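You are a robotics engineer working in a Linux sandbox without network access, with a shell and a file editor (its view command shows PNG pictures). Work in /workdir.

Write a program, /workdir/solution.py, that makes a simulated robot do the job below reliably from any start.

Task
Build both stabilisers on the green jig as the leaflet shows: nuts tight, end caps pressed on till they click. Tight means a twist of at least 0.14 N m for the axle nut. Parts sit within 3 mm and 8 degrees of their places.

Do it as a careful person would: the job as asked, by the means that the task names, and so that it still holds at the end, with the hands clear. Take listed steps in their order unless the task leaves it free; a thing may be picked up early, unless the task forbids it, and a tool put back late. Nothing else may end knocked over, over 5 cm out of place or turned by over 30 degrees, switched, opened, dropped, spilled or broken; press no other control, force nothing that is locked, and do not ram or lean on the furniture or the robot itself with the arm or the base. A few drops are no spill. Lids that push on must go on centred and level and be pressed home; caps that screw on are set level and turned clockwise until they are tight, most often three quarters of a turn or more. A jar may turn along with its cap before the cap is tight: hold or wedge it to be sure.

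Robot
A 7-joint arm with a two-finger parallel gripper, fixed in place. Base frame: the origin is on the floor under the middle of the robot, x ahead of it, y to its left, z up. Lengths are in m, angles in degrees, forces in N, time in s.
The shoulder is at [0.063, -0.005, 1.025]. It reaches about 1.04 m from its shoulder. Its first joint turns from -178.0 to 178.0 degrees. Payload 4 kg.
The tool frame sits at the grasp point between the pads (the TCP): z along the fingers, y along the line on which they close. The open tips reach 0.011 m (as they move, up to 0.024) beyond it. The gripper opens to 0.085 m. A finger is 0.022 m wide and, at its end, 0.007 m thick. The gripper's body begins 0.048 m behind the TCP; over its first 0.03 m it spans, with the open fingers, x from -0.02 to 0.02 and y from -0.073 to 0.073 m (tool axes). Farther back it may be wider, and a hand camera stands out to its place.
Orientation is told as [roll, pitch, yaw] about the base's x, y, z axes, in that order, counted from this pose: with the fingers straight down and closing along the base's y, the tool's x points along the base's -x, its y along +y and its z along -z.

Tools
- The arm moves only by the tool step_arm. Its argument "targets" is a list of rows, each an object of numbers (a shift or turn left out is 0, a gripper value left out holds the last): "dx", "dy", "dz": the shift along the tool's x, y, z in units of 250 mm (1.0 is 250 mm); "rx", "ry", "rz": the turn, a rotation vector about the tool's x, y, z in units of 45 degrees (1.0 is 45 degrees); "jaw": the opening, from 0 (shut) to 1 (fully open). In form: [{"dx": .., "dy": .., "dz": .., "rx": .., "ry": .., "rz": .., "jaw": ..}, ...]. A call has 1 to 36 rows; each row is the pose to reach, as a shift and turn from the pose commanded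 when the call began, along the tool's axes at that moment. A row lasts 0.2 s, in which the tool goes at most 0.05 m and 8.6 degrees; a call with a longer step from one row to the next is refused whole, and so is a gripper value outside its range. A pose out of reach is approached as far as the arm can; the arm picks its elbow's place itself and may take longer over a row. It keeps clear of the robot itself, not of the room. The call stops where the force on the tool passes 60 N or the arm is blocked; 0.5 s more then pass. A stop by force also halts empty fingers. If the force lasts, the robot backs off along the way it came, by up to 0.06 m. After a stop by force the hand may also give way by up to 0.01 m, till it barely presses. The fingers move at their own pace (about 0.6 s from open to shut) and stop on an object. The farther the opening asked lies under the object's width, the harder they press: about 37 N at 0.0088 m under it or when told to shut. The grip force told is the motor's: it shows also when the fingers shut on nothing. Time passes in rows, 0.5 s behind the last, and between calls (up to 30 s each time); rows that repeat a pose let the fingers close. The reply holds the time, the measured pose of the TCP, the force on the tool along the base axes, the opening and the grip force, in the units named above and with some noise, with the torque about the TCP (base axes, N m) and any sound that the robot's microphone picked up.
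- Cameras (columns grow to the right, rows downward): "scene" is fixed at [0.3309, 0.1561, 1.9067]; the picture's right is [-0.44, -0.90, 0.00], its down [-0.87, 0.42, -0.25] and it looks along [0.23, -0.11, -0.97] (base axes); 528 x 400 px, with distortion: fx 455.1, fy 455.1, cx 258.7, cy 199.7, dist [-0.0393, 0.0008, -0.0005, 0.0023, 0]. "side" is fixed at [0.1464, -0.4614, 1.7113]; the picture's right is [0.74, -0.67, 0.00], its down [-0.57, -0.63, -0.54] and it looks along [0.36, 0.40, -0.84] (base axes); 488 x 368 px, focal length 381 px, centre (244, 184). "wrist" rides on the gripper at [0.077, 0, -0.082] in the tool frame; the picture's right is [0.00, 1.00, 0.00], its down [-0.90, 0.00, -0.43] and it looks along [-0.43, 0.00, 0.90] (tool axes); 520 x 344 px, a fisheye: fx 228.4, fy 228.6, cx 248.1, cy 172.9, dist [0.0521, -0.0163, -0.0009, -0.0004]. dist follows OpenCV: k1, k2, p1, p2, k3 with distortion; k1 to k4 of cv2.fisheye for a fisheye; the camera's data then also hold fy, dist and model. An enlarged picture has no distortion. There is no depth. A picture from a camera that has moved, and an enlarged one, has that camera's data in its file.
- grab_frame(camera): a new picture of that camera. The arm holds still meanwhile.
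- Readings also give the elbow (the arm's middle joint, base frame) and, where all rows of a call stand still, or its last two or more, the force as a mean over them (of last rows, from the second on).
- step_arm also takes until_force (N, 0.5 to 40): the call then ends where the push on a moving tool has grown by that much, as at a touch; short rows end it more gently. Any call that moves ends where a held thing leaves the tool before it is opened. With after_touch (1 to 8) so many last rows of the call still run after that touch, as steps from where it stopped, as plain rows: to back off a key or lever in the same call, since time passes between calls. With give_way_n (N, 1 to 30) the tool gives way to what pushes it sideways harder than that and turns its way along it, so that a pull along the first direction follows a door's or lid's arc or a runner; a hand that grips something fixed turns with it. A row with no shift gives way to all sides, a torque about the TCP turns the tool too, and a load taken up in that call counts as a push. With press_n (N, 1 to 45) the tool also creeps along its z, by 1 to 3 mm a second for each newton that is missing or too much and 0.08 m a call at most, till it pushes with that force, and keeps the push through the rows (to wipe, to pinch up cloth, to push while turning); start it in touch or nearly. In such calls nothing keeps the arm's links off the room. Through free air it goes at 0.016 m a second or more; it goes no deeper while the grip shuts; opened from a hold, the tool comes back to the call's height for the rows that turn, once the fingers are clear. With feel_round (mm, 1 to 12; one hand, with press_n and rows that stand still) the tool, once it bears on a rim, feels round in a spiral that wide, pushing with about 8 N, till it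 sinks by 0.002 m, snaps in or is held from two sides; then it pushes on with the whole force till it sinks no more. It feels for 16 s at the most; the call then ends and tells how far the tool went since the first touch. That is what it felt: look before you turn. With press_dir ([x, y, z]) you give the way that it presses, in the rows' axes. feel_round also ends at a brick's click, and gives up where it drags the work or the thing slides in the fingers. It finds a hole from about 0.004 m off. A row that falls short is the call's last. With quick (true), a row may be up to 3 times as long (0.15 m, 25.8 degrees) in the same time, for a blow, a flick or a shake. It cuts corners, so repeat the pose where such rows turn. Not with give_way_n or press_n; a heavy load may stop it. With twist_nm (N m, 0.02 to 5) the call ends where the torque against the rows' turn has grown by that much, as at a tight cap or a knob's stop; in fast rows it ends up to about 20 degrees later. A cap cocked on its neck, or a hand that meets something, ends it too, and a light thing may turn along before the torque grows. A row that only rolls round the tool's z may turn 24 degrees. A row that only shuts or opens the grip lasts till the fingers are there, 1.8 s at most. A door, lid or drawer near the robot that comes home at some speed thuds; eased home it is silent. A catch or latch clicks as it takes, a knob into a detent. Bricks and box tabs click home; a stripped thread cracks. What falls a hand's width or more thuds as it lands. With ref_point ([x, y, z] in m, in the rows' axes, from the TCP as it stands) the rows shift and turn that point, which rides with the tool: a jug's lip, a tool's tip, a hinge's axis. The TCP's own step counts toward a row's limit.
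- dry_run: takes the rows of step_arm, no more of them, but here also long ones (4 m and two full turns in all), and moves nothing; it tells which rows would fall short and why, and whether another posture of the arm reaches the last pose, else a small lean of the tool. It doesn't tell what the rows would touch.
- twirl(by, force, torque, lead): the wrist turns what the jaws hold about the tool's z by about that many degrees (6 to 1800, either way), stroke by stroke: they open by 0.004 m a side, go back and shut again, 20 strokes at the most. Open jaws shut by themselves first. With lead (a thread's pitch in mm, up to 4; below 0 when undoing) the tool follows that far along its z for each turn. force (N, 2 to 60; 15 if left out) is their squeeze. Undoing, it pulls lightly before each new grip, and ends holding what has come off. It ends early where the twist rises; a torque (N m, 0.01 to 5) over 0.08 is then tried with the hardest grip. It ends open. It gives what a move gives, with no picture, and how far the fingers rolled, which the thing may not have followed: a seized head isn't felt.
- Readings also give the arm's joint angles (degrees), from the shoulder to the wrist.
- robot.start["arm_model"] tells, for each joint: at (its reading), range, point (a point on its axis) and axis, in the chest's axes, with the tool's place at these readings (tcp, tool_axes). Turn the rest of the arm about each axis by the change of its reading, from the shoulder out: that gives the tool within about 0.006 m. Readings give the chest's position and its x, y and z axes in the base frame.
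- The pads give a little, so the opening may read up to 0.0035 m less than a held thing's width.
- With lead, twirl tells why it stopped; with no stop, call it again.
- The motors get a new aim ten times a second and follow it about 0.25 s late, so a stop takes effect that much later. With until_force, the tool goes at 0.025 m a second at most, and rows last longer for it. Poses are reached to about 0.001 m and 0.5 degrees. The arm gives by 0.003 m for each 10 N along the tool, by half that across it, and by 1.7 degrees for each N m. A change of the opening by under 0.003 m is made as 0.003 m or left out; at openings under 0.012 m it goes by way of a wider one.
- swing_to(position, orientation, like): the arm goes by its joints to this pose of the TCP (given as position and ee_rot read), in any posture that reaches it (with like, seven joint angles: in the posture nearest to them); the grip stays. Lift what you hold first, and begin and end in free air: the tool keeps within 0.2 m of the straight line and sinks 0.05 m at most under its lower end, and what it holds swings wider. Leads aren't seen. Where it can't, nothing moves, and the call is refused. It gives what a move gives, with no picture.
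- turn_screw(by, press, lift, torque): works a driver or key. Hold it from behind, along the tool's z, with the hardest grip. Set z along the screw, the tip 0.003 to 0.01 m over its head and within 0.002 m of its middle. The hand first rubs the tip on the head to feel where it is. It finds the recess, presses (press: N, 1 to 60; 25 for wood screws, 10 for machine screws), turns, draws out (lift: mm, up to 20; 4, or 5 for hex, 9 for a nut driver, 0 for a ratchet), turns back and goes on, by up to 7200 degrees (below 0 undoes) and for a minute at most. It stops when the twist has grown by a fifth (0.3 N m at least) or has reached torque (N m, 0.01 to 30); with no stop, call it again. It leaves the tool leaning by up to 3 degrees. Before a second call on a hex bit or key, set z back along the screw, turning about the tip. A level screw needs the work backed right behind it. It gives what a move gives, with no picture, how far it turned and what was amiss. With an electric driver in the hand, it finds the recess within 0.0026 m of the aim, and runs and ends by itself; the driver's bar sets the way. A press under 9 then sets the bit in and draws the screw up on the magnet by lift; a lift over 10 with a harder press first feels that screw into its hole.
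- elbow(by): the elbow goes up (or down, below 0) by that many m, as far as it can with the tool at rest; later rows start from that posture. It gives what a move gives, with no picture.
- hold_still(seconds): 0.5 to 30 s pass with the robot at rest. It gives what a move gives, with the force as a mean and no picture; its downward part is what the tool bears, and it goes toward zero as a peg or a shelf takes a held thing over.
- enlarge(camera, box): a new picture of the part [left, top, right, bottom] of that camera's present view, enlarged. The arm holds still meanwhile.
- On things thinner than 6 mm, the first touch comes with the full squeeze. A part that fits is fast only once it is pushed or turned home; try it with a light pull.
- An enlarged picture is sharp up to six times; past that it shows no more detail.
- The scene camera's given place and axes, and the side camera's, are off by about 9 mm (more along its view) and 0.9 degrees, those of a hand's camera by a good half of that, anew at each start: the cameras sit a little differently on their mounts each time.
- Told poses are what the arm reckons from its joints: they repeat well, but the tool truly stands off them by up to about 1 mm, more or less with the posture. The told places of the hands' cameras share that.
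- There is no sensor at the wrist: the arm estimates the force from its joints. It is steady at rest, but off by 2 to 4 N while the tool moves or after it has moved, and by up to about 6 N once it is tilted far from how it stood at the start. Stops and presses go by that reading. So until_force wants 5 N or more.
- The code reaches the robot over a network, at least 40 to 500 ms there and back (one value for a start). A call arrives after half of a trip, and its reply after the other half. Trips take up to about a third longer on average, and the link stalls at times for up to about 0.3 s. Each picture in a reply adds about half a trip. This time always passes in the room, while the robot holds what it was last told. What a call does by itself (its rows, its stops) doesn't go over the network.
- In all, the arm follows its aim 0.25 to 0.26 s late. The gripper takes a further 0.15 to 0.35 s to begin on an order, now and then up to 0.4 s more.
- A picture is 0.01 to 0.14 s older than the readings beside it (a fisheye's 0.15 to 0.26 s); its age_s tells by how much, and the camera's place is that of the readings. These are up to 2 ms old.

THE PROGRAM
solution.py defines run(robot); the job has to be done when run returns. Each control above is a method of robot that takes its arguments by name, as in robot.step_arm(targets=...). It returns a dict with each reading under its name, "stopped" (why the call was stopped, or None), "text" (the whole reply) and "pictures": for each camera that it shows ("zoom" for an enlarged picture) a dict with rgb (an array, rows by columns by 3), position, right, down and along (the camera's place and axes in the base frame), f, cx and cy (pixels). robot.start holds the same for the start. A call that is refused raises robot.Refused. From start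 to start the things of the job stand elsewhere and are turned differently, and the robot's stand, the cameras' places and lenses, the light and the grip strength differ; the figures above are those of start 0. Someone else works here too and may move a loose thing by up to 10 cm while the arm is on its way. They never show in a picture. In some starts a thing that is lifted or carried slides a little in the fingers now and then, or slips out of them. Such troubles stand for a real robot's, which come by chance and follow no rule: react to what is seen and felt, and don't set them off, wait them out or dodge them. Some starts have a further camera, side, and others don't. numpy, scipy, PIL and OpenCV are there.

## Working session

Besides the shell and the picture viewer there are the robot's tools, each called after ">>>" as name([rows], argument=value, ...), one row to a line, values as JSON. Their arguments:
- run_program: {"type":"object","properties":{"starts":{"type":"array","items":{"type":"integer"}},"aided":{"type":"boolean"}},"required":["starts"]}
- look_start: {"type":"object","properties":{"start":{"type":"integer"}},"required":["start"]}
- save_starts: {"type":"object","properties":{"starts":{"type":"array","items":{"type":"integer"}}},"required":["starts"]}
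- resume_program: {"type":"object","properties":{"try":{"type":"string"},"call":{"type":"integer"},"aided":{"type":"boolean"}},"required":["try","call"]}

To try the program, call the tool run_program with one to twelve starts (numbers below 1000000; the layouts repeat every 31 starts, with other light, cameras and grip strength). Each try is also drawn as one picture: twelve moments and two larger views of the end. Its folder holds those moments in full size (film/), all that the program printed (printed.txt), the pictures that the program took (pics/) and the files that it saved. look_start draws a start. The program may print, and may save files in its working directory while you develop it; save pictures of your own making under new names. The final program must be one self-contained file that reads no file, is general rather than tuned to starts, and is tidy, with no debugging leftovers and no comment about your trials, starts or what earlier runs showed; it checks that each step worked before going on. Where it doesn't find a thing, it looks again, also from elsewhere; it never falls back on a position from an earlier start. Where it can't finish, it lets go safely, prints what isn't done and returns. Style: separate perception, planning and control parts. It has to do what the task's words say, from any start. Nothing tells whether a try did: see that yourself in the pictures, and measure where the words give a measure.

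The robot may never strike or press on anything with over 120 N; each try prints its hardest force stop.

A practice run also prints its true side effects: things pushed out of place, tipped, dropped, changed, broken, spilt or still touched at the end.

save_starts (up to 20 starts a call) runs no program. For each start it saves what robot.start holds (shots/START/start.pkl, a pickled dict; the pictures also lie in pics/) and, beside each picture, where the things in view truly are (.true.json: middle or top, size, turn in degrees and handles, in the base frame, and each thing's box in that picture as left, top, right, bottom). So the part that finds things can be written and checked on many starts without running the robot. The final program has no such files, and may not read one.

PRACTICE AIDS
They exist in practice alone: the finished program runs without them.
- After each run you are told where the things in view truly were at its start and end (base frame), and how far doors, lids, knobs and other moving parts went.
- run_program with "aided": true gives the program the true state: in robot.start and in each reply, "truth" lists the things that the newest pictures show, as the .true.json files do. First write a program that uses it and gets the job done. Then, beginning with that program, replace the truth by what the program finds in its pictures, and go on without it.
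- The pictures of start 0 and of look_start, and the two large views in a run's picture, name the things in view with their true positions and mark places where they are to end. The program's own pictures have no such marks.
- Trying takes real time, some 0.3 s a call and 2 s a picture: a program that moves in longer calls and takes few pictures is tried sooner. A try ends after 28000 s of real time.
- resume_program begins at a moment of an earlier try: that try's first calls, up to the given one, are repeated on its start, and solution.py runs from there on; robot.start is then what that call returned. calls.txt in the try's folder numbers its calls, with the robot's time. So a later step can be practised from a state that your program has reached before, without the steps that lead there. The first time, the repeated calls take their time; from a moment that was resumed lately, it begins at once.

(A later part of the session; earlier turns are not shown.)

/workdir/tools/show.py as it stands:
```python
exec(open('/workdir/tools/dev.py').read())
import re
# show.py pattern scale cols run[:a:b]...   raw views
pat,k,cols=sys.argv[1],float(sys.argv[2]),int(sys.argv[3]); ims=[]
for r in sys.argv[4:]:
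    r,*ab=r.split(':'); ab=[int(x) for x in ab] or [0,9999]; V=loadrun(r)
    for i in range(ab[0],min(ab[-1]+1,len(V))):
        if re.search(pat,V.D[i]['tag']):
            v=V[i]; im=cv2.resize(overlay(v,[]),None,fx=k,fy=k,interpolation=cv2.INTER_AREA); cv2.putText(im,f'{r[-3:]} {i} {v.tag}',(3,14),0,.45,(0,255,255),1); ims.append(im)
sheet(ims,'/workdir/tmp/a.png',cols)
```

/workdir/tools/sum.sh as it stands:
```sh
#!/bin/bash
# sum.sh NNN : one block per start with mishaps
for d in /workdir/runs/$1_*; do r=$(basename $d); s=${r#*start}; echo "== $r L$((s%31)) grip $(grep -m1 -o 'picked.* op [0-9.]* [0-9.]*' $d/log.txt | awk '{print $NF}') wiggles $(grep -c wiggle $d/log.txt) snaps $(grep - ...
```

>>> run_program(starts=[107,96,97,101,102,104,105,109,110,131,138,139])

```text
start 107: the program ran to its end; ended at 1255 s after 614 calls; force stops 0; side effects: none; picture: runs/025_start107/film.png
truly, at the start (base frame, m): stabiliser jig middle [0.456, 0.555, 0.818], turned -45.0 degrees; axle bolt middle [0.045, 0.607, 0.784], turned 106.0 degrees; brass bush middle [0.117, 0.733, 0.771], turned -51.0 degrees; stabiliser wheel middle [-0.005, 0.734, 0.768], turned -56.0 degrees; wide washer middle [0.188, 0.724, 0.762], turned -51.0 degrees; wide washer middle [0.149, 0.693, 0.762], turned -51.0 degrees; spacer middle [0.248, 0.708, 0.749], turned -51.0 degrees; cranked bracket middle [0.216, 0.625, 0.796], turned -51.0 degrees; axle bolt middle [0.583, 0.202, 0.796], turned 73.0 degrees; brass bush middle [0.617, 0.225, 0.771], turned -45.0 degrees; stabiliser wheel middle [0.679, 0.163, 0.77], turned -45.0 degrees; wide washer middle [0.615, 0.297, 0.762], turned -45.0 degrees; wide washer middle [0.58, 0.262, 0.762], turned -45.0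 degrees; spacer middle [0.563, 0.123, 0.746], turned -133.0 degrees; cranked bracket middle [0.519, 0.335, 0.796], turned -45.0 degrees; axle nut middle [0.109, 0.559, 0.745], turned 19.0 degrees
truly, at the end (base frame, m): stabiliser jig middle [0.456, 0.555, 0.818], turned -45.0 degrees; axle bolt middle [0.372, 0.573, 0.807], turned 75.0 degrees; brass bush middle [0.378, 0.579, 0.865], turned -84.0 degrees; stabiliser wheel middle [-0.005, 0.734, 0.768], turned -56.0 degrees; wide washer middle [0.188, 0.724, 0.762], turned -51.0 degrees; wide washer middle [0.149, 0.693, 0.762], turned -51.0 degrees; spacer middle [0.248, 0.708, 0.749], turned -51.0 degrees; cranked bracket middle [0.216, 0.625, 0.796], turned -51.0 degrees; axle bolt middle [0.474, 0.471, 0.807], turned 135.0 degrees; brass bush middle [0.617, 0.225, 0.771], turned -45.0 degrees; stabiliser wheel middle [0.679, 0.163, 0.77], turned -45.0 degrees; wide washer middle [0.615, 0.297, 0.762], turned -45.0 degrees; wide washer middle [0.58, 0.262, 0.762], turned -45.0 degrees; spacer middle [0.563, 0.123, 0.746], turned -133.0 degrees; cranked bracket middle [0.519, 0.335, 0.796], turned -45.0 degrees; axle nut middle [0.109, 0.559, 0.745], turned 19.0 degrees
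Trying again: the bush is not on the jig.
Trying again: the bush is no longer where it was seen.
Trying again: the bush is no longer where it was seen.
Trying again: the bush is no longer where it was seen.
Trying again: the bush is no longer where it was seen.
Trying again: the bush is no longer where it was seen.
Trying again: the bush is no longer where it was seen.
Trying again: the bush is no longer where it was seen.
Trying again: the bush is no longer where it was seen.
Trying again: the bush is no longer where it was seen.
Trying again: the bush is no longer where it was seen.
Trying again: the bush is no longer where it was seen.
Stopped, because too many tries went wrong.
Not done: left bush, right bush, left wheel, right wheel, left washer, right washer, left spacer, right spacer, left bracket, right bracket, left washer, right washer, left nut, right nut, left cap, right cap

start 96: the program ran to its end; ended at 1239 s after 568 calls; force stops 0; side effects: none; picture: runs/025_start96/film.png
truly, at the start (base frame, m): stabiliser jig middle [0.456, 0.484, 0.818], turned -45.0 degrees; axle bolt middle [0.067, 0.644, 0.796], turned 57.0 degrees; brass bush middle [0.115, 0.66, 0.771], turned -46.0 degrees; stabiliser wheel middle [-0.024, 0.697, 0.77], turned -118.0 degrees; wide washer middle [0.188, 0.658, 0.762], turned -46.0 degrees; wide washer middle [0.152, 0.623, 0.762], turned -46.0 degrees; spacer middle [0.198, 0.605, 0.758], turned 54.0 degrees; cranked bracket middle [0.225, 0.561, 0.796], turned -46.0 degrees; axle bolt middle [0.755, 0.03, 0.784], turned -66.0 degrees; brass bush middle [0.627, 0.171, 0.771], turned -43.0 degrees; stabiliser wheel middle [0.636, 0.054, 0.77], turned 41.0 degrees; wide washer middle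 [0.624, 0.243, 0.762], turned -43.0 degrees; wide washer middle [0.59, 0.207, 0.762], turned -43.0 degrees; spacer middle [0.452, 0.164, 0.746], turned 12.0 degrees; cranked bracket middle [0.527, 0.278, 0.796], turned -43.0 degrees; axle nut middle [0.135, 0.468, 0.745], turned -4.0 degrees
truly, at the end (base frame, m): stabiliser jig middle [0.456, 0.484, 0.818], turned -45.0 degrees; axle bolt middle [0.372, 0.502, 0.807], turned 11.0 degrees; brass bush middle [0.372, 0.503, 0.79], turned -78.0 degrees; stabiliser wheel middle [0.372, 0.502, 0.79], turned 164.0 degrees; wide washer middle [0.372, 0.502, 0.811], turned -52.0 degrees; wide washer middle [0.372, 0.503, 0.829], turned -49.0 degrees; spacer middle [0.372, 0.502, 0.818], turned -25.0 degrees; cranked bracket middle [0.419, 0.551, 0.856], turned -45.0 degrees; axle bolt middle [0.474, 0.4, 0.807], turned 10.0 degrees; brass bush middle [0.473, 0.4, 0.79], turned -39.0 degrees; stabiliser wheel middle [0.473, 0.4, 0.79], turned 81.0 degrees; wide washer middle [0.473, 0.4, 0.829], turned -21.0 degrees; spacer middle [0.473, 0.4, 0.818], turned 29.0 degrees; cranked bracket middle [0.522, 0.448, 0.856], turned -46.0 degrees; axle nut middle [0.372, 0.502, 0.835], turned -3.0 degrees; end cap middle [0.372, 0.502, 0.852], turned 31.0 degrees
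Both stabilisers are built.

start 97: the program ran to its end; ended at 1272 s after 584 calls; force stops 0; side effects: none; picture: runs/025_start97/film.png
truly, at the start (base frame, m): stabiliser jig middle [0.491, 0.52, 0.818], turned -45.0 degrees; axle bolt middle [0.286, 0.419, 0.784], turned -89.0 degrees; brass bush middle [0.162, 0.669, 0.771], turned -45.0 degrees; stabiliser wheel middle [0.081, 0.761, 0.77], turned -71.0 degrees; wide washer middle [0.235, 0.668, 0.762], turned -45.0 degrees; wide washer middle [0.199, 0.632, 0.762], turned -45.0 degrees; spacer middle [0.217, 0.458, 0.746], turned 103.0 degrees; cranked bracket middle [0.273, 0.572, 0.796], turned -45.0 degrees; axle bolt middle [0.618, 0.283, 0.796], turned 136.0 degrees; brass bush middle [0.666, 0.195, 0.771], turned -42.0 degrees; stabiliser wheel middle [0.72, 0.095, 0.77], turned 47.0 degrees; wide washer middle [0.661, 0.267, 0.762], turned -42.0 degrees; wide washer middle [0.627, 0.23, 0.762], turned -42.0 degrees; spacer middle [0.339, 0.356, 0.746], turned -157.0 degrees; cranked bracket middle [0.563, 0.3, 0.796], turned -42.0 degrees; axle nut middle [0.202, 0.729, 0.757], turned 155.0 degrees
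truly, at the end (base frame, m): stabiliser jig middle [0.491, 0.52, 0.818], turned -45.0 degrees; axle bolt middle [0.407, 0.537, 0.807], turned -110.0 degrees; brass bush middle [0.407, 0.538, 0.79], turned -66.0 degrees; stabiliser wheel middle [0.407, 0.537, 0.79], turned -39.0 degrees; wide washer middle [0.407, 0.537, 0.811], turned -61.0 degrees; wide washer middle [0.407, 0.538, 0.829], turned -60.0 degrees; spacer middle [0.407, 0.538, 0.818], turned 65.0 degrees; cranked bracket middle [0.455, 0.585, 0.856], turned -46.0 degrees; axle bolt middle [0.509, 0.436, 0.807], turned -170.0 degrees; brass bush middle [0.509, 0.436, 0.79], turned -48.0 degrees; stabiliser wheel middle [0.509, 0.436, 0.79], turned 69.0 degrees; wide washer middle [0.509, 0.436, 0.829], turned -26.0 degrees; spacer middle [0.509, 0.435, 0.818], turned -177.0 degrees; cranked bracket middle [0.557, 0.483, 0.856], turned -46.0 degrees; axle nut middle [0.407, 0.537, 0.835], turned 102.0 degrees; end cap middle [0.407, 0.537, 0.851], turned 90.0 degrees
Both stabilisers are built.

start 101: the program ran to its end; ended at 1374 s after 602 calls; force stops 0; side effects: none; picture: runs/025_start101/film.png
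truly, at the start (base frame, m): stabiliser jig middle [0.615, 0.12, 0.818], turned -90.0 degrees; axle bolt middle [0.456, 0.235, 0.784], turned -52.0 degrees; brass bush middle [0.482, 0.457, 0.771], turned -88.0 degrees; stabiliser wheel middle [0.441, 0.613, 0.77], turned 120.0 degrees; wide washer middle [0.534, 0.407, 0.762], turned -88.0 degrees; wide washer middle [0.484, 0.405, 0.762], turned -88.0 degrees; spacer middle [0.55, 0.476, 0.758], turned 40.0 degrees; cranked bracket middle [0.496, 0.31, 0.796], turned -88.0 degrees; axle bolt middle [0.39, -0.196, 0.784], turned -9.0 degrees; brass bush middle [0.509, -0.226, 0.771], turned -88.0 degrees; stabiliser wheel middle [0.481, -0.4, 0.767], turned 43.0 degrees; wide washer middle [0.557, -0.173, 0.762], turned -88.0 degrees; wide washer middle [0.507, -0.174, 0.762], turned -88.0 degrees; spacer middle [0.397, -0.248, 0.746], turned 14.0 degrees; cranked bracket middle [0.514, -0.079, 0.796], turned -88.0 degrees; axle nut middle [0.41, 0.491, 0.757], turned -27.0 degrees
truly, at the end (base frame, m): stabiliser jig middle [0.615, 0.12, 0.818], turned -90.0 degrees; axle bolt middle [0.568, 0.192, 0.807], turned -94.0 degrees; brass bush middle [0.568, 0.192, 0.79], turned -128.0 degrees; stabiliser wheel middle [0.568, 0.191, 0.79], turned -1.0 degrees; wide washer middle [0.568, 0.192, 0.811], turned -93.0 degrees; wide washer middle [0.568, 0.192, 0.829], turned -93.0 degrees; spacer middle [0.568, 0.192, 0.818], turned 19.0 degrees; cranked bracket middle [0.636, 0.193, 0.856], turned -89.0 degrees; axle bolt middle [0.568, 0.048, 0.807], turned 25.0 degrees; brass bush middle [0.568, 0.048, 0.79], turned -72.0 degrees; stabiliser wheel middle [0.568, 0.048, 0.79], turned 132.0 degrees; wide washer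 middle [0.568, 0.048, 0.829], turned -58.0 degrees; spacer middle [0.568, 0.048, 0.818], turned 22.0 degrees; cranked bracket middle [0.636, 0.049, 0.856], turned -89.0 degrees; axle nut middle [0.568, 0.192, 0.835], turned -111.0 degrees; end cap middle [0.568, 0.192, 0.852], turned 109.0 degrees
Both stabilisers are built.

start 102: the program ran to its end; ended at 1428 s after 611 calls; force stops 0; side effects: none; picture: runs/025_start102/film.png
truly, at the start (base frame, m): stabiliser jig middle [0.456, 0.414, 0.818], turned -45.0 degrees; axle bolt middle [0.238, 0.602, 0.784], turned 166.0 degrees; brass bush middle [0.126, 0.574, 0.771], turned -45.0 degrees; stabiliser wheel middle [0.05, 0.674, 0.77], turned 50.0 degrees; wide washer middle [0.198, 0.573, 0.762], turned -45.0 degrees; wide washer middle [0.163, 0.537, 0.762], turned -45.0 degrees; spacer middle [0.265, 0.368, 0.746], turned 103.0 degrees; cranked bracket middle [0.236, 0.477, 0.796], turned -45.0 degrees; axle bolt middle [0.532, 0.111, 0.796], turned -142.0 degrees; brass bush middle [0.617, 0.083, 0.771], turned -45.0 degrees; stabiliser wheel middle [0.658, -0.023, 0.77], turned -166.0 degrees; wide washer middle [0.615, 0.156, 0.762], turned -45.0 degrees; wide washer middle [0.58, 0.12, 0.762], turned -45.0 degrees; spacer middle [0.466, 0.088, 0.746], turned 6.0 degrees; cranked bracket middle [0.519, 0.194, 0.796], turned -45.0 degrees; axle nut middle [0.272, 0.3, 0.745], turned -37.0 degrees
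truly, at the end (base frame, m): stabiliser jig middle [0.456, 0.414, 0.818], turned -45.0 degrees; axle bolt middle [0.372, 0.431, 0.807], turned 131.0 degrees; brass bush middle [0.372, 0.431, 0.79], turned -86.0 degrees; stabiliser wheel middle [0.371, 0.43, 0.79], turned 13.0 degrees; wide washer middle [0.372, 0.431, 0.829], turned -54.0 degrees; spacer middle [0.371, 0.431, 0.818], turned 93.0 degrees; cranked bracket middle [0.419, 0.479, 0.856], turned -45.0 degrees; axle bolt middle [0.474, 0.33, 0.807], turned -109.0 degrees; brass bush middle [0.474, 0.329, 0.79], turned -14.0 degrees; stabiliser wheel middle [0.474, 0.329, 0.79], turned -126.0 degrees; wide washer middle [0.473, 0.329, 0.811], turned -55.0 degrees; wide washer middle [0.474, 0.329, 0.829], turned -29.0 degrees; spacer middle [0.473, 0.329, 0.818], turned -14.0 degrees; cranked bracket middle [0.521, 0.378, 0.856], turned -45.0 degrees; axle nut middle [0.372, 0.431, 0.835], turned -70.0 degrees; end cap middle [0.372, 0.431, 0.852], turned 11.0 degrees
Trying again: the nut slipped out of the fingers.
Trying again: the nut is not on the jig.
Trying again: the fingers have no room round the nut.
Trying again: the fingers missed the cap.
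Both stabilisers are built.

start 104: the program ran to its end; ended at 1354 s after 614 calls; force stops 0; side effects: none; picture: runs/025_start104/film.png
truly, at the start (base frame, m): stabiliser jig middle [0.385, 0.484, 0.818], turned -45.0 degrees; axle bolt middle [0.211, 0.717, 0.784], turned -9.0 degrees; brass bush middle [0.055, 0.645, 0.771], turned -45.0 degrees; stabiliser wheel middle [-0.086, 0.767, 0.766], turned 70.0 degrees; wide washer middle [0.127, 0.643, 0.762], turned -45.0 degrees; wide washer middle [0.092, 0.608, 0.762], turned -45.0 degrees; spacer middle [0.067, 0.777, 0.746], turned -172.0 degrees; cranked bracket middle [0.165, 0.547, 0.796], turned -45.0 degrees; axle bolt middle [0.506, 0.045, 0.784], turned 147.0 degrees; brass bush middle [0.553, 0.17, 0.771], turned -44.0 degrees; stabiliser wheel middle [0.649, 0.056, 0.77], turned 138.0 degrees; wide washer middle [0.551, 0.242, 0.762], turned -44.0 degrees; wide washer middle [0.516, 0.206, 0.762], turned -44.0 degrees; spacer middle [0.344, 0.337, 0.746], turned -18.0 degrees; cranked bracket middle [0.455, 0.279, 0.796], turned -44.0 degrees; axle nut middle [-0.001, 0.535, 0.745], turned -163.0 degrees
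truly, at the end (base frame, m): stabiliser jig middle [0.385, 0.484, 0.818], turned -45.0 degrees; brass bush middle [0.301, 0.502, 0.79], turned -77.0 degrees; stabiliser wheel middle [0.302, 0.501, 0.79], turned 59.0 degrees; wide washer middle [0.302, 0.502, 0.829], turned -20.0 degrees; spacer middle [0.302, 0.502, 0.818], turned -145.0 degrees; cranked bracket middle [0.349, 0.55, 0.856], turned -45.0 degrees; axle bolt middle [0.403, 0.4, 0.807], turned -170.0 degrees; brass bush middle [0.404, 0.4, 0.79], turned -14.0 degrees; stabiliser wheel middle [0.404, 0.4, 0.79], turned 174.0 degrees; wide washer middle [0.403, 0.4, 0.811], turned -32.0 degrees; wide washer middle [0.404, 0.4, 0.829], turned -27.0 degrees; spacer middle [0.404, 0.4, 0.818], turned -21.0 degrees; cranked bracket middle [0.451, 0.448, 0.856], turned -45.0 degrees; axle nut middle [0.301, 0.502, 0.835], turned 160.0 degrees; end cap middle [0.301, 0.502, 0.852], turned 24.0 degrees; axle nut middle [0.403, 0.4, 0.835], turned 160.0 degrees
Trying again: the fingers missed the spacer.
Both stabilisers are built.

start 105: the program ran to its end; ended at 1416 s after 573 calls; force stops 0; side effects: none; picture: runs/025_start105/film.png
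truly, at the start (base frame, m): stabiliser jig middle [0.421, 0.449, 0.818], turned -45.0 degrees; axle bolt middle [0.086, 0.46, 0.784], turned -105.0 degrees; brass bush middle [0.091, 0.61, 0.771], turned -45.0 degrees; stabiliser wheel middle [-0.063, 0.66, 0.77], turned -2.0 degrees; wide washer middle [0.163, 0.608, 0.762], turned -45.0 degrees; wide washer middle [0.127, 0.573, 0.762], turned -45.0 degrees; spacer middle [0.168, 0.547, 0.758], turned 150.0 degrees; cranked bracket middle [0.201, 0.512, 0.796], turned -45.0 degrees; axle bolt middle [0.378, 0.204, 0.784], turned -72.0 degrees; brass bush middle [0.581, 0.119, 0.771], turned -45.0 degrees; stabiliser wheel middle [0.677, -0.024, 0.768], turned -144.0 degrees; wide washer middle [0.58, 0.191, 0.762], turned -45.0 degrees; wide washer middle [0.544, 0.156, 0.762], turned -45.0 degrees; spacer middle [0.481, 0.167, 0.758], turned -15.0 degrees; cranked bracket middle [0.484, 0.229, 0.796], turned -45.0 degrees; axle nut middle [0.251, 0.406, 0.745], turned -164.0 degrees
truly, at the end (base frame, m): stabiliser jig middle [0.421, 0.449, 0.818], turned -45.0 degrees; axle bolt middle [0.337, 0.467, 0.807], turned -109.0 degrees; brass bush middle [0.336, 0.467, 0.79], turned -76.0 degrees; stabiliser wheel middle [0.336, 0.466, 0.79], turned -41.0 degrees; wide washer middle [0.337, 0.467, 0.811], turned -58.0 degrees; wide washer middle [0.336, 0.467, 0.829], turned -35.0 degrees; spacer middle [0.336, 0.467, 0.818], turned 61.0 degrees; cranked bracket middle [0.384, 0.515, 0.856], turned -45.0 degrees; axle bolt middle [0.438, 0.365, 0.807], turned -49.0 degrees; brass bush middle [0.438, 0.365, 0.79], turned -15.0 degrees; stabiliser wheel middle [0.438, 0.365, 0.79], turned -63.0 degrees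; wide washer middle [0.438, 0.365, 0.829], turned -27.0 degrees; spacer middle [0.438, 0.365, 0.818], turned 74.0 degrees; cranked bracket middle [0.486, 0.413, 0.856], turned -45.0 degrees; axle nut middle [0.337, 0.467, 0.835], turned 170.0 degrees; end cap middle [0.336, 0.467, 0.852], turned 141.0 degrees
Both stabilisers are built.

start 109: the program ran to its end; ended at 1385 s after 633 calls; force stops 0; side effects: none; picture: runs/025_start109/film.png
truly, at the start (base frame, m): stabiliser jig middle [0.456, 0.484, 0.818], turned -45.0 degrees; axle bolt middle [0.047, 0.63, 0.796], turned -159.0 degrees; brass bush middle [0.103, 0.654, 0.771], turned -50.0 degrees; stabiliser wheel middle [0.004, 0.776, 0.77], turned 91.0 degrees; wide washer middle [0.175, 0.646, 0.762], turned -50.0 degrees; wide washer middle [0.137, 0.614, 0.762], turned -50.0 degrees; spacer middle [0.27, 0.427, 0.746], turned 21.0 degrees; cranked bracket middle [0.205, 0.547, 0.796], turned -50.0 degrees; axle bolt middle [0.354, 0.269, 0.784], turned 136.0 degrees; brass bush middle [0.62, 0.163, 0.771], turned -44.0 degrees; stabiliser wheel middle [0.692, 0.032, 0.77], turned -117.0 degrees; wide washer middle [0.618, 0.235, 0.762], turned -44.0 degrees; wide washer middle [0.583, 0.199, 0.762], turned -44.0 degrees; spacer middle [0.52, 0.125, 0.746], turned -54.0 degrees; cranked bracket middle [0.521, 0.271, 0.796], turned -44.0 degrees; axle nut middle [0.312, 0.693, 0.745], turned -88.0 degrees
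truly, at the end (base frame, m): stabiliser jig middle [0.456, 0.484, 0.818], turned -45.0 degrees; brass bush middle [0.372, 0.502, 0.79], turned -90.0 degrees; stabiliser wheel middle [0.372, 0.502, 0.79], turned -27.0 degrees; wide washer middle [0.372, 0.502, 0.811], turned -55.0 degrees; wide washer middle [0.372, 0.502, 0.829], turned -46.0 degrees; spacer middle [0.372, 0.502, 0.818], turned 12.0 degrees; cranked bracket middle [0.419, 0.55, 0.856], turned -45.0 degrees; axle bolt middle [0.474, 0.4, 0.807], turned -170.0 degrees; brass bush middle [0.474, 0.401, 0.79], turned -20.0 degrees; stabiliser wheel middle [0.473, 0.4, 0.79], turned -86.0 degrees; wide washer middle [0.474, 0.401, 0.811], turned -41.0 degrees; wide washer middle [0.474, 0.401, 0.829], turned -25.0 degrees; spacer middle [0.474, 0.4, 0.818], turned -56.0 degrees; cranked bracket middle [0.522, 0.448, 0.856], turned -46.0 degrees; axle nut middle [0.372, 0.502, 0.835], turned -131.0 degrees; end cap middle [0.372, 0.502, 0.851], turned 14.0 degrees
Trying again: the bolt slipped out of the fingers.
Trying again: the bolt is not on the jig.
Trying again: the cap is no longer where it was seen.
Both stabilisers are built.

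start 110: the program ran to its end; ended at 1290 s after 594 calls; force stops 0; side effects: none; picture: runs/025_start110/film.png
truly, at the start (base frame, m): stabiliser jig middle [0.615, 0.07, 0.818], turned -90.0 degrees; axle bolt middle [0.44, 0.091, 0.784], turned -101.0 degrees; brass bush middle [0.495, 0.417, 0.771], turned -90.0 degrees; stabiliser wheel middle [0.521, 0.577, 0.77], turned 51.0 degrees; wide washer middle [0.545, 0.365, 0.762], turned -90.0 degrees; wide washer middle [0.495, 0.365, 0.762], turned -90.0 degrees; spacer middle [0.684, 0.331, 0.746], turned 88.0 degrees; cranked bracket middle [0.504, 0.27, 0.796], turned -90.0 degrees; axle bolt middle [0.388, -0.201, 0.784], turned -31.0 degrees; brass bush middle [0.495, -0.277, 0.771], turned -90.0 degrees; stabiliser wheel middle [0.495, -0.365, 0.77], turned -90.0 degrees; wide washer middle [0.545, -0.225, 0.762], turned -90.0 degrees; wide washer middle [0.495, -0.225, 0.762], turned -90.0 degrees; spacer middle [0.377, -0.339, 0.746], turned -158.0 degrees; cranked bracket middle [0.504, -0.13, 0.796], turned -90.0 degrees; axle nut middle [0.413, 0.203, 0.745], turned 12.0 degrees
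truly, at the end (base frame, m): stabiliser jig middle [0.615, 0.07, 0.818], turned -90.0 degrees; axle bolt middle [0.568, 0.142, 0.807], turned -94.0 degrees; brass bush middle [0.568, 0.142, 0.79], turned -125.0 degrees; stabiliser wheel middle [0.568, 0.143, 0.79], turned -65.0 degrees; wide washer middle [0.568, 0.142, 0.811], turned -98.0 degrees; wide washer middle [0.568, 0.142, 0.829], turned -82.0 degrees; spacer middle [0.568, 0.142, 0.818], turned 64.0 degrees; cranked bracket middle [0.635, 0.143, 0.856], turned -90.0 degrees; axle bolt middle [0.568, -0.002, 0.807], turned 26.0 degrees; brass bush middle [0.568, -0.002, 0.79], turned -36.0 degrees; stabiliser wheel middle [0.568, -0.001, 0.79], turned -55.0 degrees; wide washer middle [0.568, -0.002, 0.829], turned -78.0 degrees; spacer middle [0.568, -0.002, 0.818], turned -103.0 degrees; cranked bracket middle [0.636, -0.001, 0.856], turned -90.0 degrees; axle nut middle [0.568, 0.142, 0.835], turned -54.0 degrees; end cap middle [0.568, 0.142, 0.851], turned 104.0 degrees
Trying again: the wheel slipped out of the fingers.
Trying again: the bracket slipped out of the fingers.
Both stabilisers are built.

start 131: the program ran to its end; ended at 1403 s after 604 calls; force stops 0; side effects: none; picture: runs/025_start131/film.png
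truly, at the start (base frame, m): stabiliser jig middle [0.491, 0.52, 0.818], turned -45.0 degrees; axle bolt middle [0.028, 0.804, 0.784], turned 14.0 degrees; brass bush middle [0.168, 0.677, 0.771], turned -46.0 degrees; stabiliser wheel middle [0.107, 0.74, 0.77], turned -46.0 degrees; wide washer middle [0.24, 0.674, 0.762], turned -46.0 degrees; wide washer middle [0.204, 0.64, 0.762], turned -46.0 degrees; spacer middle [0.148, 0.536, 0.746], turned -136.0 degrees; cranked bracket middle [0.277, 0.578, 0.796], turned -46.0 degrees; axle bolt middle [0.616, 0.293, 0.796], turned 85.0 degrees; brass bush middle [0.66, 0.207, 0.771], turned -47.0 degrees; stabiliser wheel middle [0.771, 0.074, 0.767], turned 119.0 degrees; wide washer middle [0.661, 0.279, 0.762], turned -47.0 degrees; wide washer middle [0.625, 0.245, 0.762], turned -47.0 degrees; spacer middle [0.486, 0.209, 0.746], turned 168.0 degrees; cranked bracket middle [0.566, 0.32, 0.796], turned -47.0 degrees; axle nut middle [0.283, 0.689, 0.749], turned -134.0 degrees
truly, at the end (base frame, m): stabiliser jig middle [0.491, 0.52, 0.818], turned -45.0 degrees; axle bolt middle [0.407, 0.537, 0.807], turned 71.0 degrees; brass bush middle [0.407, 0.538, 0.79], turned -84.0 degrees; stabiliser wheel middle [0.408, 0.537, 0.79], turned -84.0 degrees; wide washer middle [0.407, 0.537, 0.811], turned -48.0 degrees; wide washer middle [0.407, 0.538, 0.829], turned -56.0 degrees; spacer middle [0.407, 0.538, 0.818], turned -145.0 degrees; cranked bracket middle [0.454, 0.586, 0.856], turned -45.0 degrees; axle bolt middle [0.509, 0.436, 0.807], turned 71.0 degrees; brass bush middle [0.509, 0.435, 0.79], turned -25.0 degrees; stabiliser wheel middle [0.509, 0.434, 0.79], turned 92.0 degrees; wide washer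 middle [0.509, 0.435, 0.811], turned -23.0 degrees; wide washer middle [0.508, 0.435, 0.829], turned -26.0 degrees; spacer middle [0.509, 0.436, 0.818], turned 169.0 degrees; cranked bracket middle [0.556, 0.484, 0.856], turned -44.0 degrees; axle nut middle [0.407, 0.537, 0.835], turned -70.0 degrees
Both stabilisers are built.

start 138: the program ran to its end; ended at 1481 s after 640 calls; force stops 0; side effects: none; picture: runs/025_start138/film.png
truly, at the start (base frame, m): stabiliser jig middle [0.456, 0.555, 0.818], turned -45.0 degrees; axle bolt middle [0.045, 0.607, 0.784], turned 106.0 degrees; brass bush middle [0.117, 0.733, 0.771], turned -51.0 degrees; stabiliser wheel middle [-0.005, 0.734, 0.768], turned -56.0 degrees; wide washer middle [0.188, 0.724, 0.762], turned -51.0 degrees; wide washer middle [0.149, 0.693, 0.762], turned -51.0 degrees; spacer middle [0.248, 0.708, 0.749], turned -51.0 degrees; cranked bracket middle [0.216, 0.625, 0.796], turned -51.0 degrees; axle bolt middle [0.583, 0.202, 0.796], turned 73.0 degrees; brass bush middle [0.617, 0.225, 0.771], turned -45.0 degrees; stabiliser wheel middle [0.679, 0.163, 0.77], turned -45.0 degrees; wide washer middle [0.615, 0.297, 0.762], turned -45.0 degrees; wide washer middle [0.58, 0.262, 0.762], turned -45.0 degrees; spacer middle [0.563, 0.123, 0.746], turned -133.0 degrees; cranked bracket middle [0.519, 0.335, 0.796], turned -45.0 degrees; axle nut middle [0.109, 0.559, 0.745], turned 19.0 degrees
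truly, at the end (base frame, m): stabiliser jig middle [0.456, 0.555, 0.818], turned -45.0 degrees; axle bolt middle [0.372, 0.573, 0.807], turned 70.0 degrees; stabiliser wheel middle [0.371, 0.573, 0.79], turned -112.0 degrees; wide washer middle [0.372, 0.572, 0.811], turned -31.0 degrees; wide washer middle [0.372, 0.573, 0.829], turned -54.0 degrees; cranked bracket middle [0.42, 0.62, 0.856], turned -46.0 degrees; axle bolt middle [0.474, 0.471, 0.807], turned 70.0 degrees; brass bush middle [0.473, 0.471, 0.79], turned 13.0 degrees; stabiliser wheel middle [0.473, 0.471, 0.79], turned -15.0 degrees; wide washer middle [0.473, 0.471, 0.811], turned -24.0 degrees; wide washer middle [0.474, 0.471, 0.829], turned -40.0 degrees; spacer middle [0.474, 0.471, 0.818], turned -119.0 degrees; cranked bracket middle [0.522, 0.518, 0.856], turned -45.0 degrees; axle nut middle [0.372, 0.573, 0.835], turned -14.0 degrees; end cap middle [0.372, 0.573, 0.852], turned 85.0 degrees; axle nut middle [0.474, 0.471, 0.835], turned -15.0 degrees
Trying again: the fingers missed the wheel.
Both stabilisers are built.

start 139: the program ran to its end; ended at 1484 s after 669 calls; force stops 0; side effects: none; picture: runs/025_start139/film.png
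truly, at the start (base frame, m): stabiliser jig middle [0.456, 0.484, 0.818], turned -45.0 degrees; axle bolt middle [0.168, 0.783, 0.77], turned 62.0 degrees; brass bush middle [0.129, 0.636, 0.771], turned -46.0 degrees; stabiliser wheel middle [0.017, 0.784, 0.766], turned 38.0 degrees; wide washer middle [0.201, 0.634, 0.762], turned -46.0 degrees; wide washer middle [0.165, 0.599, 0.762], turned -46.0 degrees; spacer middle [0.15, 0.446, 0.746], turned -22.0 degrees; cranked bracket middle [0.238, 0.537, 0.796], turned -46.0 degrees; axle bolt middle [0.451, 0.126, 0.784], turned 22.0 degrees; brass bush middle [0.619, 0.161, 0.771], turned -42.0 degrees; stabiliser wheel middle [0.684, 0.102, 0.77], turned -42.0 degrees; wide washer middle [0.613, 0.233, 0.762], turned -42.0 degrees; wide washer middle [0.58, 0.195, 0.762], turned -42.0 degrees; spacer middle [0.56, 0.081, 0.749], turned -42.0 degrees; cranked bracket middle [0.515, 0.266, 0.796], turned -42.0 degrees; axle nut middle [0.274, 0.335, 0.745], turned -71.0 degrees
truly, at the end (base frame, m): stabiliser jig middle [0.456, 0.484, 0.818], turned -45.0 degrees; axle bolt middle [0.372, 0.502, 0.807], turned 130.0 degrees; brass bush middle [0.372, 0.502, 0.79], turned -63.0 degrees; stabiliser wheel middle [0.371, 0.502, 0.79], turned -71.0 degrees; wide washer middle [0.372, 0.503, 0.811], turned -54.0 degrees; wide washer middle [0.372, 0.503, 0.829], turned -43.0 degrees; spacer middle [0.372, 0.503, 0.818], turned -43.0 degrees; cranked bracket middle [0.42, 0.55, 0.856], turned -45.0 degrees; axle bolt middle [0.474, 0.4, 0.807], turned 70.0 degrees; brass bush middle [0.473, 0.401, 0.79], turned 4.0 degrees; stabiliser wheel middle [0.473, 0.401, 0.79], turned -8.0 degrees; wide washer middle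 [0.474, 0.401, 0.811], turned -24.0 degrees; wide washer middle [0.474, 0.401, 0.829], turned -37.0 degrees; spacer middle [0.473, 0.4, 0.818], turned 166.0 degrees; cranked bracket middle [0.521, 0.448, 0.856], turned -45.0 degrees; axle nut middle [0.372, 0.502, 0.835], turned -137.0 degrees
Trying again: the fingers missed the spacer.
Both stabilisers are built.
```

```bash
cd /workdir; cp solution.py tmp/sol025.py; tools/sum.sh 025; grep -l leant runs/025_*/log.txt; for d in runs/025_*; do echo -n "$(grep -c '] jig' $d/log.txt)/$(grep -c '] cal' $d/log.txt) "; done
```

```text
== 025_start101 L8 grip 23.30 wiggles 15 snaps 2 stagings 0 [3006 t1374 c602 v102] END

== 025_start102 L9 grip 26.00 wiggles 0 snaps 2 stagings 0 [3073 t1428 c611 v114] END
[c465 v88] nut slipped;[c468 v89] nut is not on the jig;[c483 v93] fingers have no room round the nut;[c574 v107] fingers missed the cap;
== 025_start104 L11 grip 40.10 wiggles 6 snaps 2 stagings 1 [3007 t1354 c614 v110] END
[c331 v68] fingers missed the spacer;
== 025_start105 L12 grip 27.20 wiggles 0 snaps 2 stagings 0 [3007 t1416 c573 v104] END

== 025_start107 L14 grip 36.20 wiggles 0 snaps 0 stagings 0 [2250 t1255 c614 v278] END
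[c136 v38] bush is not on the jig;[c174 v56] bush is no longer where it was seen;[c212 v74] bush is no longer where it was seen;[c250 v92] bush is no longer where it was seen;[c288 v110] bush is no longer where it was seen;[c363 v149] bush is no longer where it was seen;[c436 v188] bush is no longer where it was seen;[c446 v192] bush is no longer where it was seen;[c456 v196] bush is no longer where it was seen;[c530 v235] bush is no longer where it was seen;[c540 v239] bush is no longer where it was seen;[c613 v278] bush is no longer where it was seen;[c613 v278] GIVEUP too many tries went wrong;
== 025_start109 L16 grip 26.50 wiggles 1 snaps 2 stagings 2 [3037 t1385 c633 v118] END
[c95 v30] bolt slipped;[c98 v31] bolt is not on the jig;[c596 v111] cap is no longer where it was seen;
== 025_start110 L17 grip 24.50 wiggles 0 snaps 2 stagings 0 [2961 t1290 c594 v109] END
[c167 v43] wheel slipped;[c362 v75] bracket slipped;
== 025_start131 L7 grip 28.90 wiggles 2 snaps 2 stagings 2 [3066 t1403 c604 v108] END

== 025_start138 L14 grip 32.50 wiggles 0 snaps 2 stagings 3 [3254 t1481 c640 v117] END
[c169 v44] fingers missed the wheel;
== 025_start139 L15 grip 38.90 wiggles 2 snaps 2 stagings 4 [3296 t1484 c669 v120] END
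[c319 v68] fingers missed the spacer;
== 025_start96 L3 grip 20.10 wiggles 3 snaps 2 stagings 0 [2835 t1239 c568 v101] END

== 025_start97 L4 grip 38.50 wiggles 10 snaps 2 stagings 0 [2929 t1272 c584 v102] END

2/1 2/1 3/1 3/1 3/1 2/1 2/1 2/1 3/1 3/1 2/1 3/1 
```

```bash
cd /workdir; grep -n "FIT bush" -m1 -A24 runs/025_start107/log.txt | cut -c1-260; python tools/show.py '' 0.55 4 025_start107:35:42
```

```text
29:[538 t206 c110 v34] FIT bush left
30-[551 t218 c116 v36]  pinpoint bush 0.78@-366,-114 z -9.10 [0.9 0.1 0.9]
31-[562 t229 c121 v36]  picked lean -10.30 [-4.8 -0.  42.4] op 13.60 36.20 [ 82.1  64.  -11.8  41.9  12.5  64.7  -8.1]
32-[571 t234 c124 v37]  held bush 0.48 [-3.8  0.6  3.4  0.3  1.5  0.1]
33-[571 t234 c124 v37]   tip 0.49 [ 0.4 -0.5]
34-[579 t240 c128 v37]   enter True [ 0.1 -0.3 -4.1] [ 1.2  0.9 -0.9]
35-[581 t242 c129 v37]    said: stopped in row 1: the force on the tool changed by as much as was asked; the commanded pose now lies on the row's line, as far along as the tool got [ 0.7 -0.3 -0.6] op 13.30
36-[584 t243 c130 v37]    said: stopped in row 1: the force on the tool changed by as much as was asked; the commanded pose now lies on the row's line, as far along as the tool got [ 0.6 -1.  -0.5] op 13.30
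37-[585 t244 c131 v37]   let go at [-71.8 -47.3  85. ] tilt 0.43 [ 0.5 -1.  -0.6]
38-[592 t251 c136 v38]   tip 0.30 [ 0.7 -1.3]
39-[593 t251 c136 v38]  onbolt bush 0.14 [ 1.6 -1.6 38.4 -0.6 -0.4 -0. ]
40-[593 t251 c136 v38] MISHAP the bush is not on the jig
41-[593 t251 c136 v38] FIT bush left
42-[598 t254 c140 v40] found 2 views 0 
43-[696 t288 c168 v54] found 14 views 16 bracket 0.80@-219,-122 wheel 0.79@435,-121 wheel 0.77/t9@-452,-201 bracket 0.77@200,-113 washer 0.95@-315,-120 washer 0.94@-309,-71 washer 0.93@295,-71 washer 0.93@295,-121 spacer 0.81@381,-232 cap 0.78@-137,-242 cap 0.
44-[734 t329 c174 v56]  pinpoint bush 0.17/t16@-82,-48 z 56.31 [ -3.4 -27.6  54.5]
45-[734 t329 c174 v56] found 2 views 0 
46-[734 t329 c174 v56] MISHAP the bush is no longer where it was seen
47-[734 t329 c174 v56] FIT bush left
48-[743 t336 c178 v58] found 2 views 0 
49-[845 t372 c206 v72] found 14 views 16 bracket 0.82@200,-112 bracket 0.80@-219,-122 wheel 0.80@435,-121 wheel 0.77/t9@-452,-201 washer 0.95@-315,-120 washer 0.95@-309,-71 washer 0.94@295,-71 washer 0.93@295,-121 spacer 0.81@381,-232 cap 0.80@-137,-242 cap 0.
50-[880 t413 c212 v74]  pinpoint bush 0.05/t59@-85,-26 z 5.57 [10.3 -8.3 -4.8]
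51-[880 t413 c212 v74] found 2 views 0 
52-[880 t413 c212 v74] MISHAP the bush is no longer where it was seen
53-[880 t413 c212 v74] FIT bush left
```

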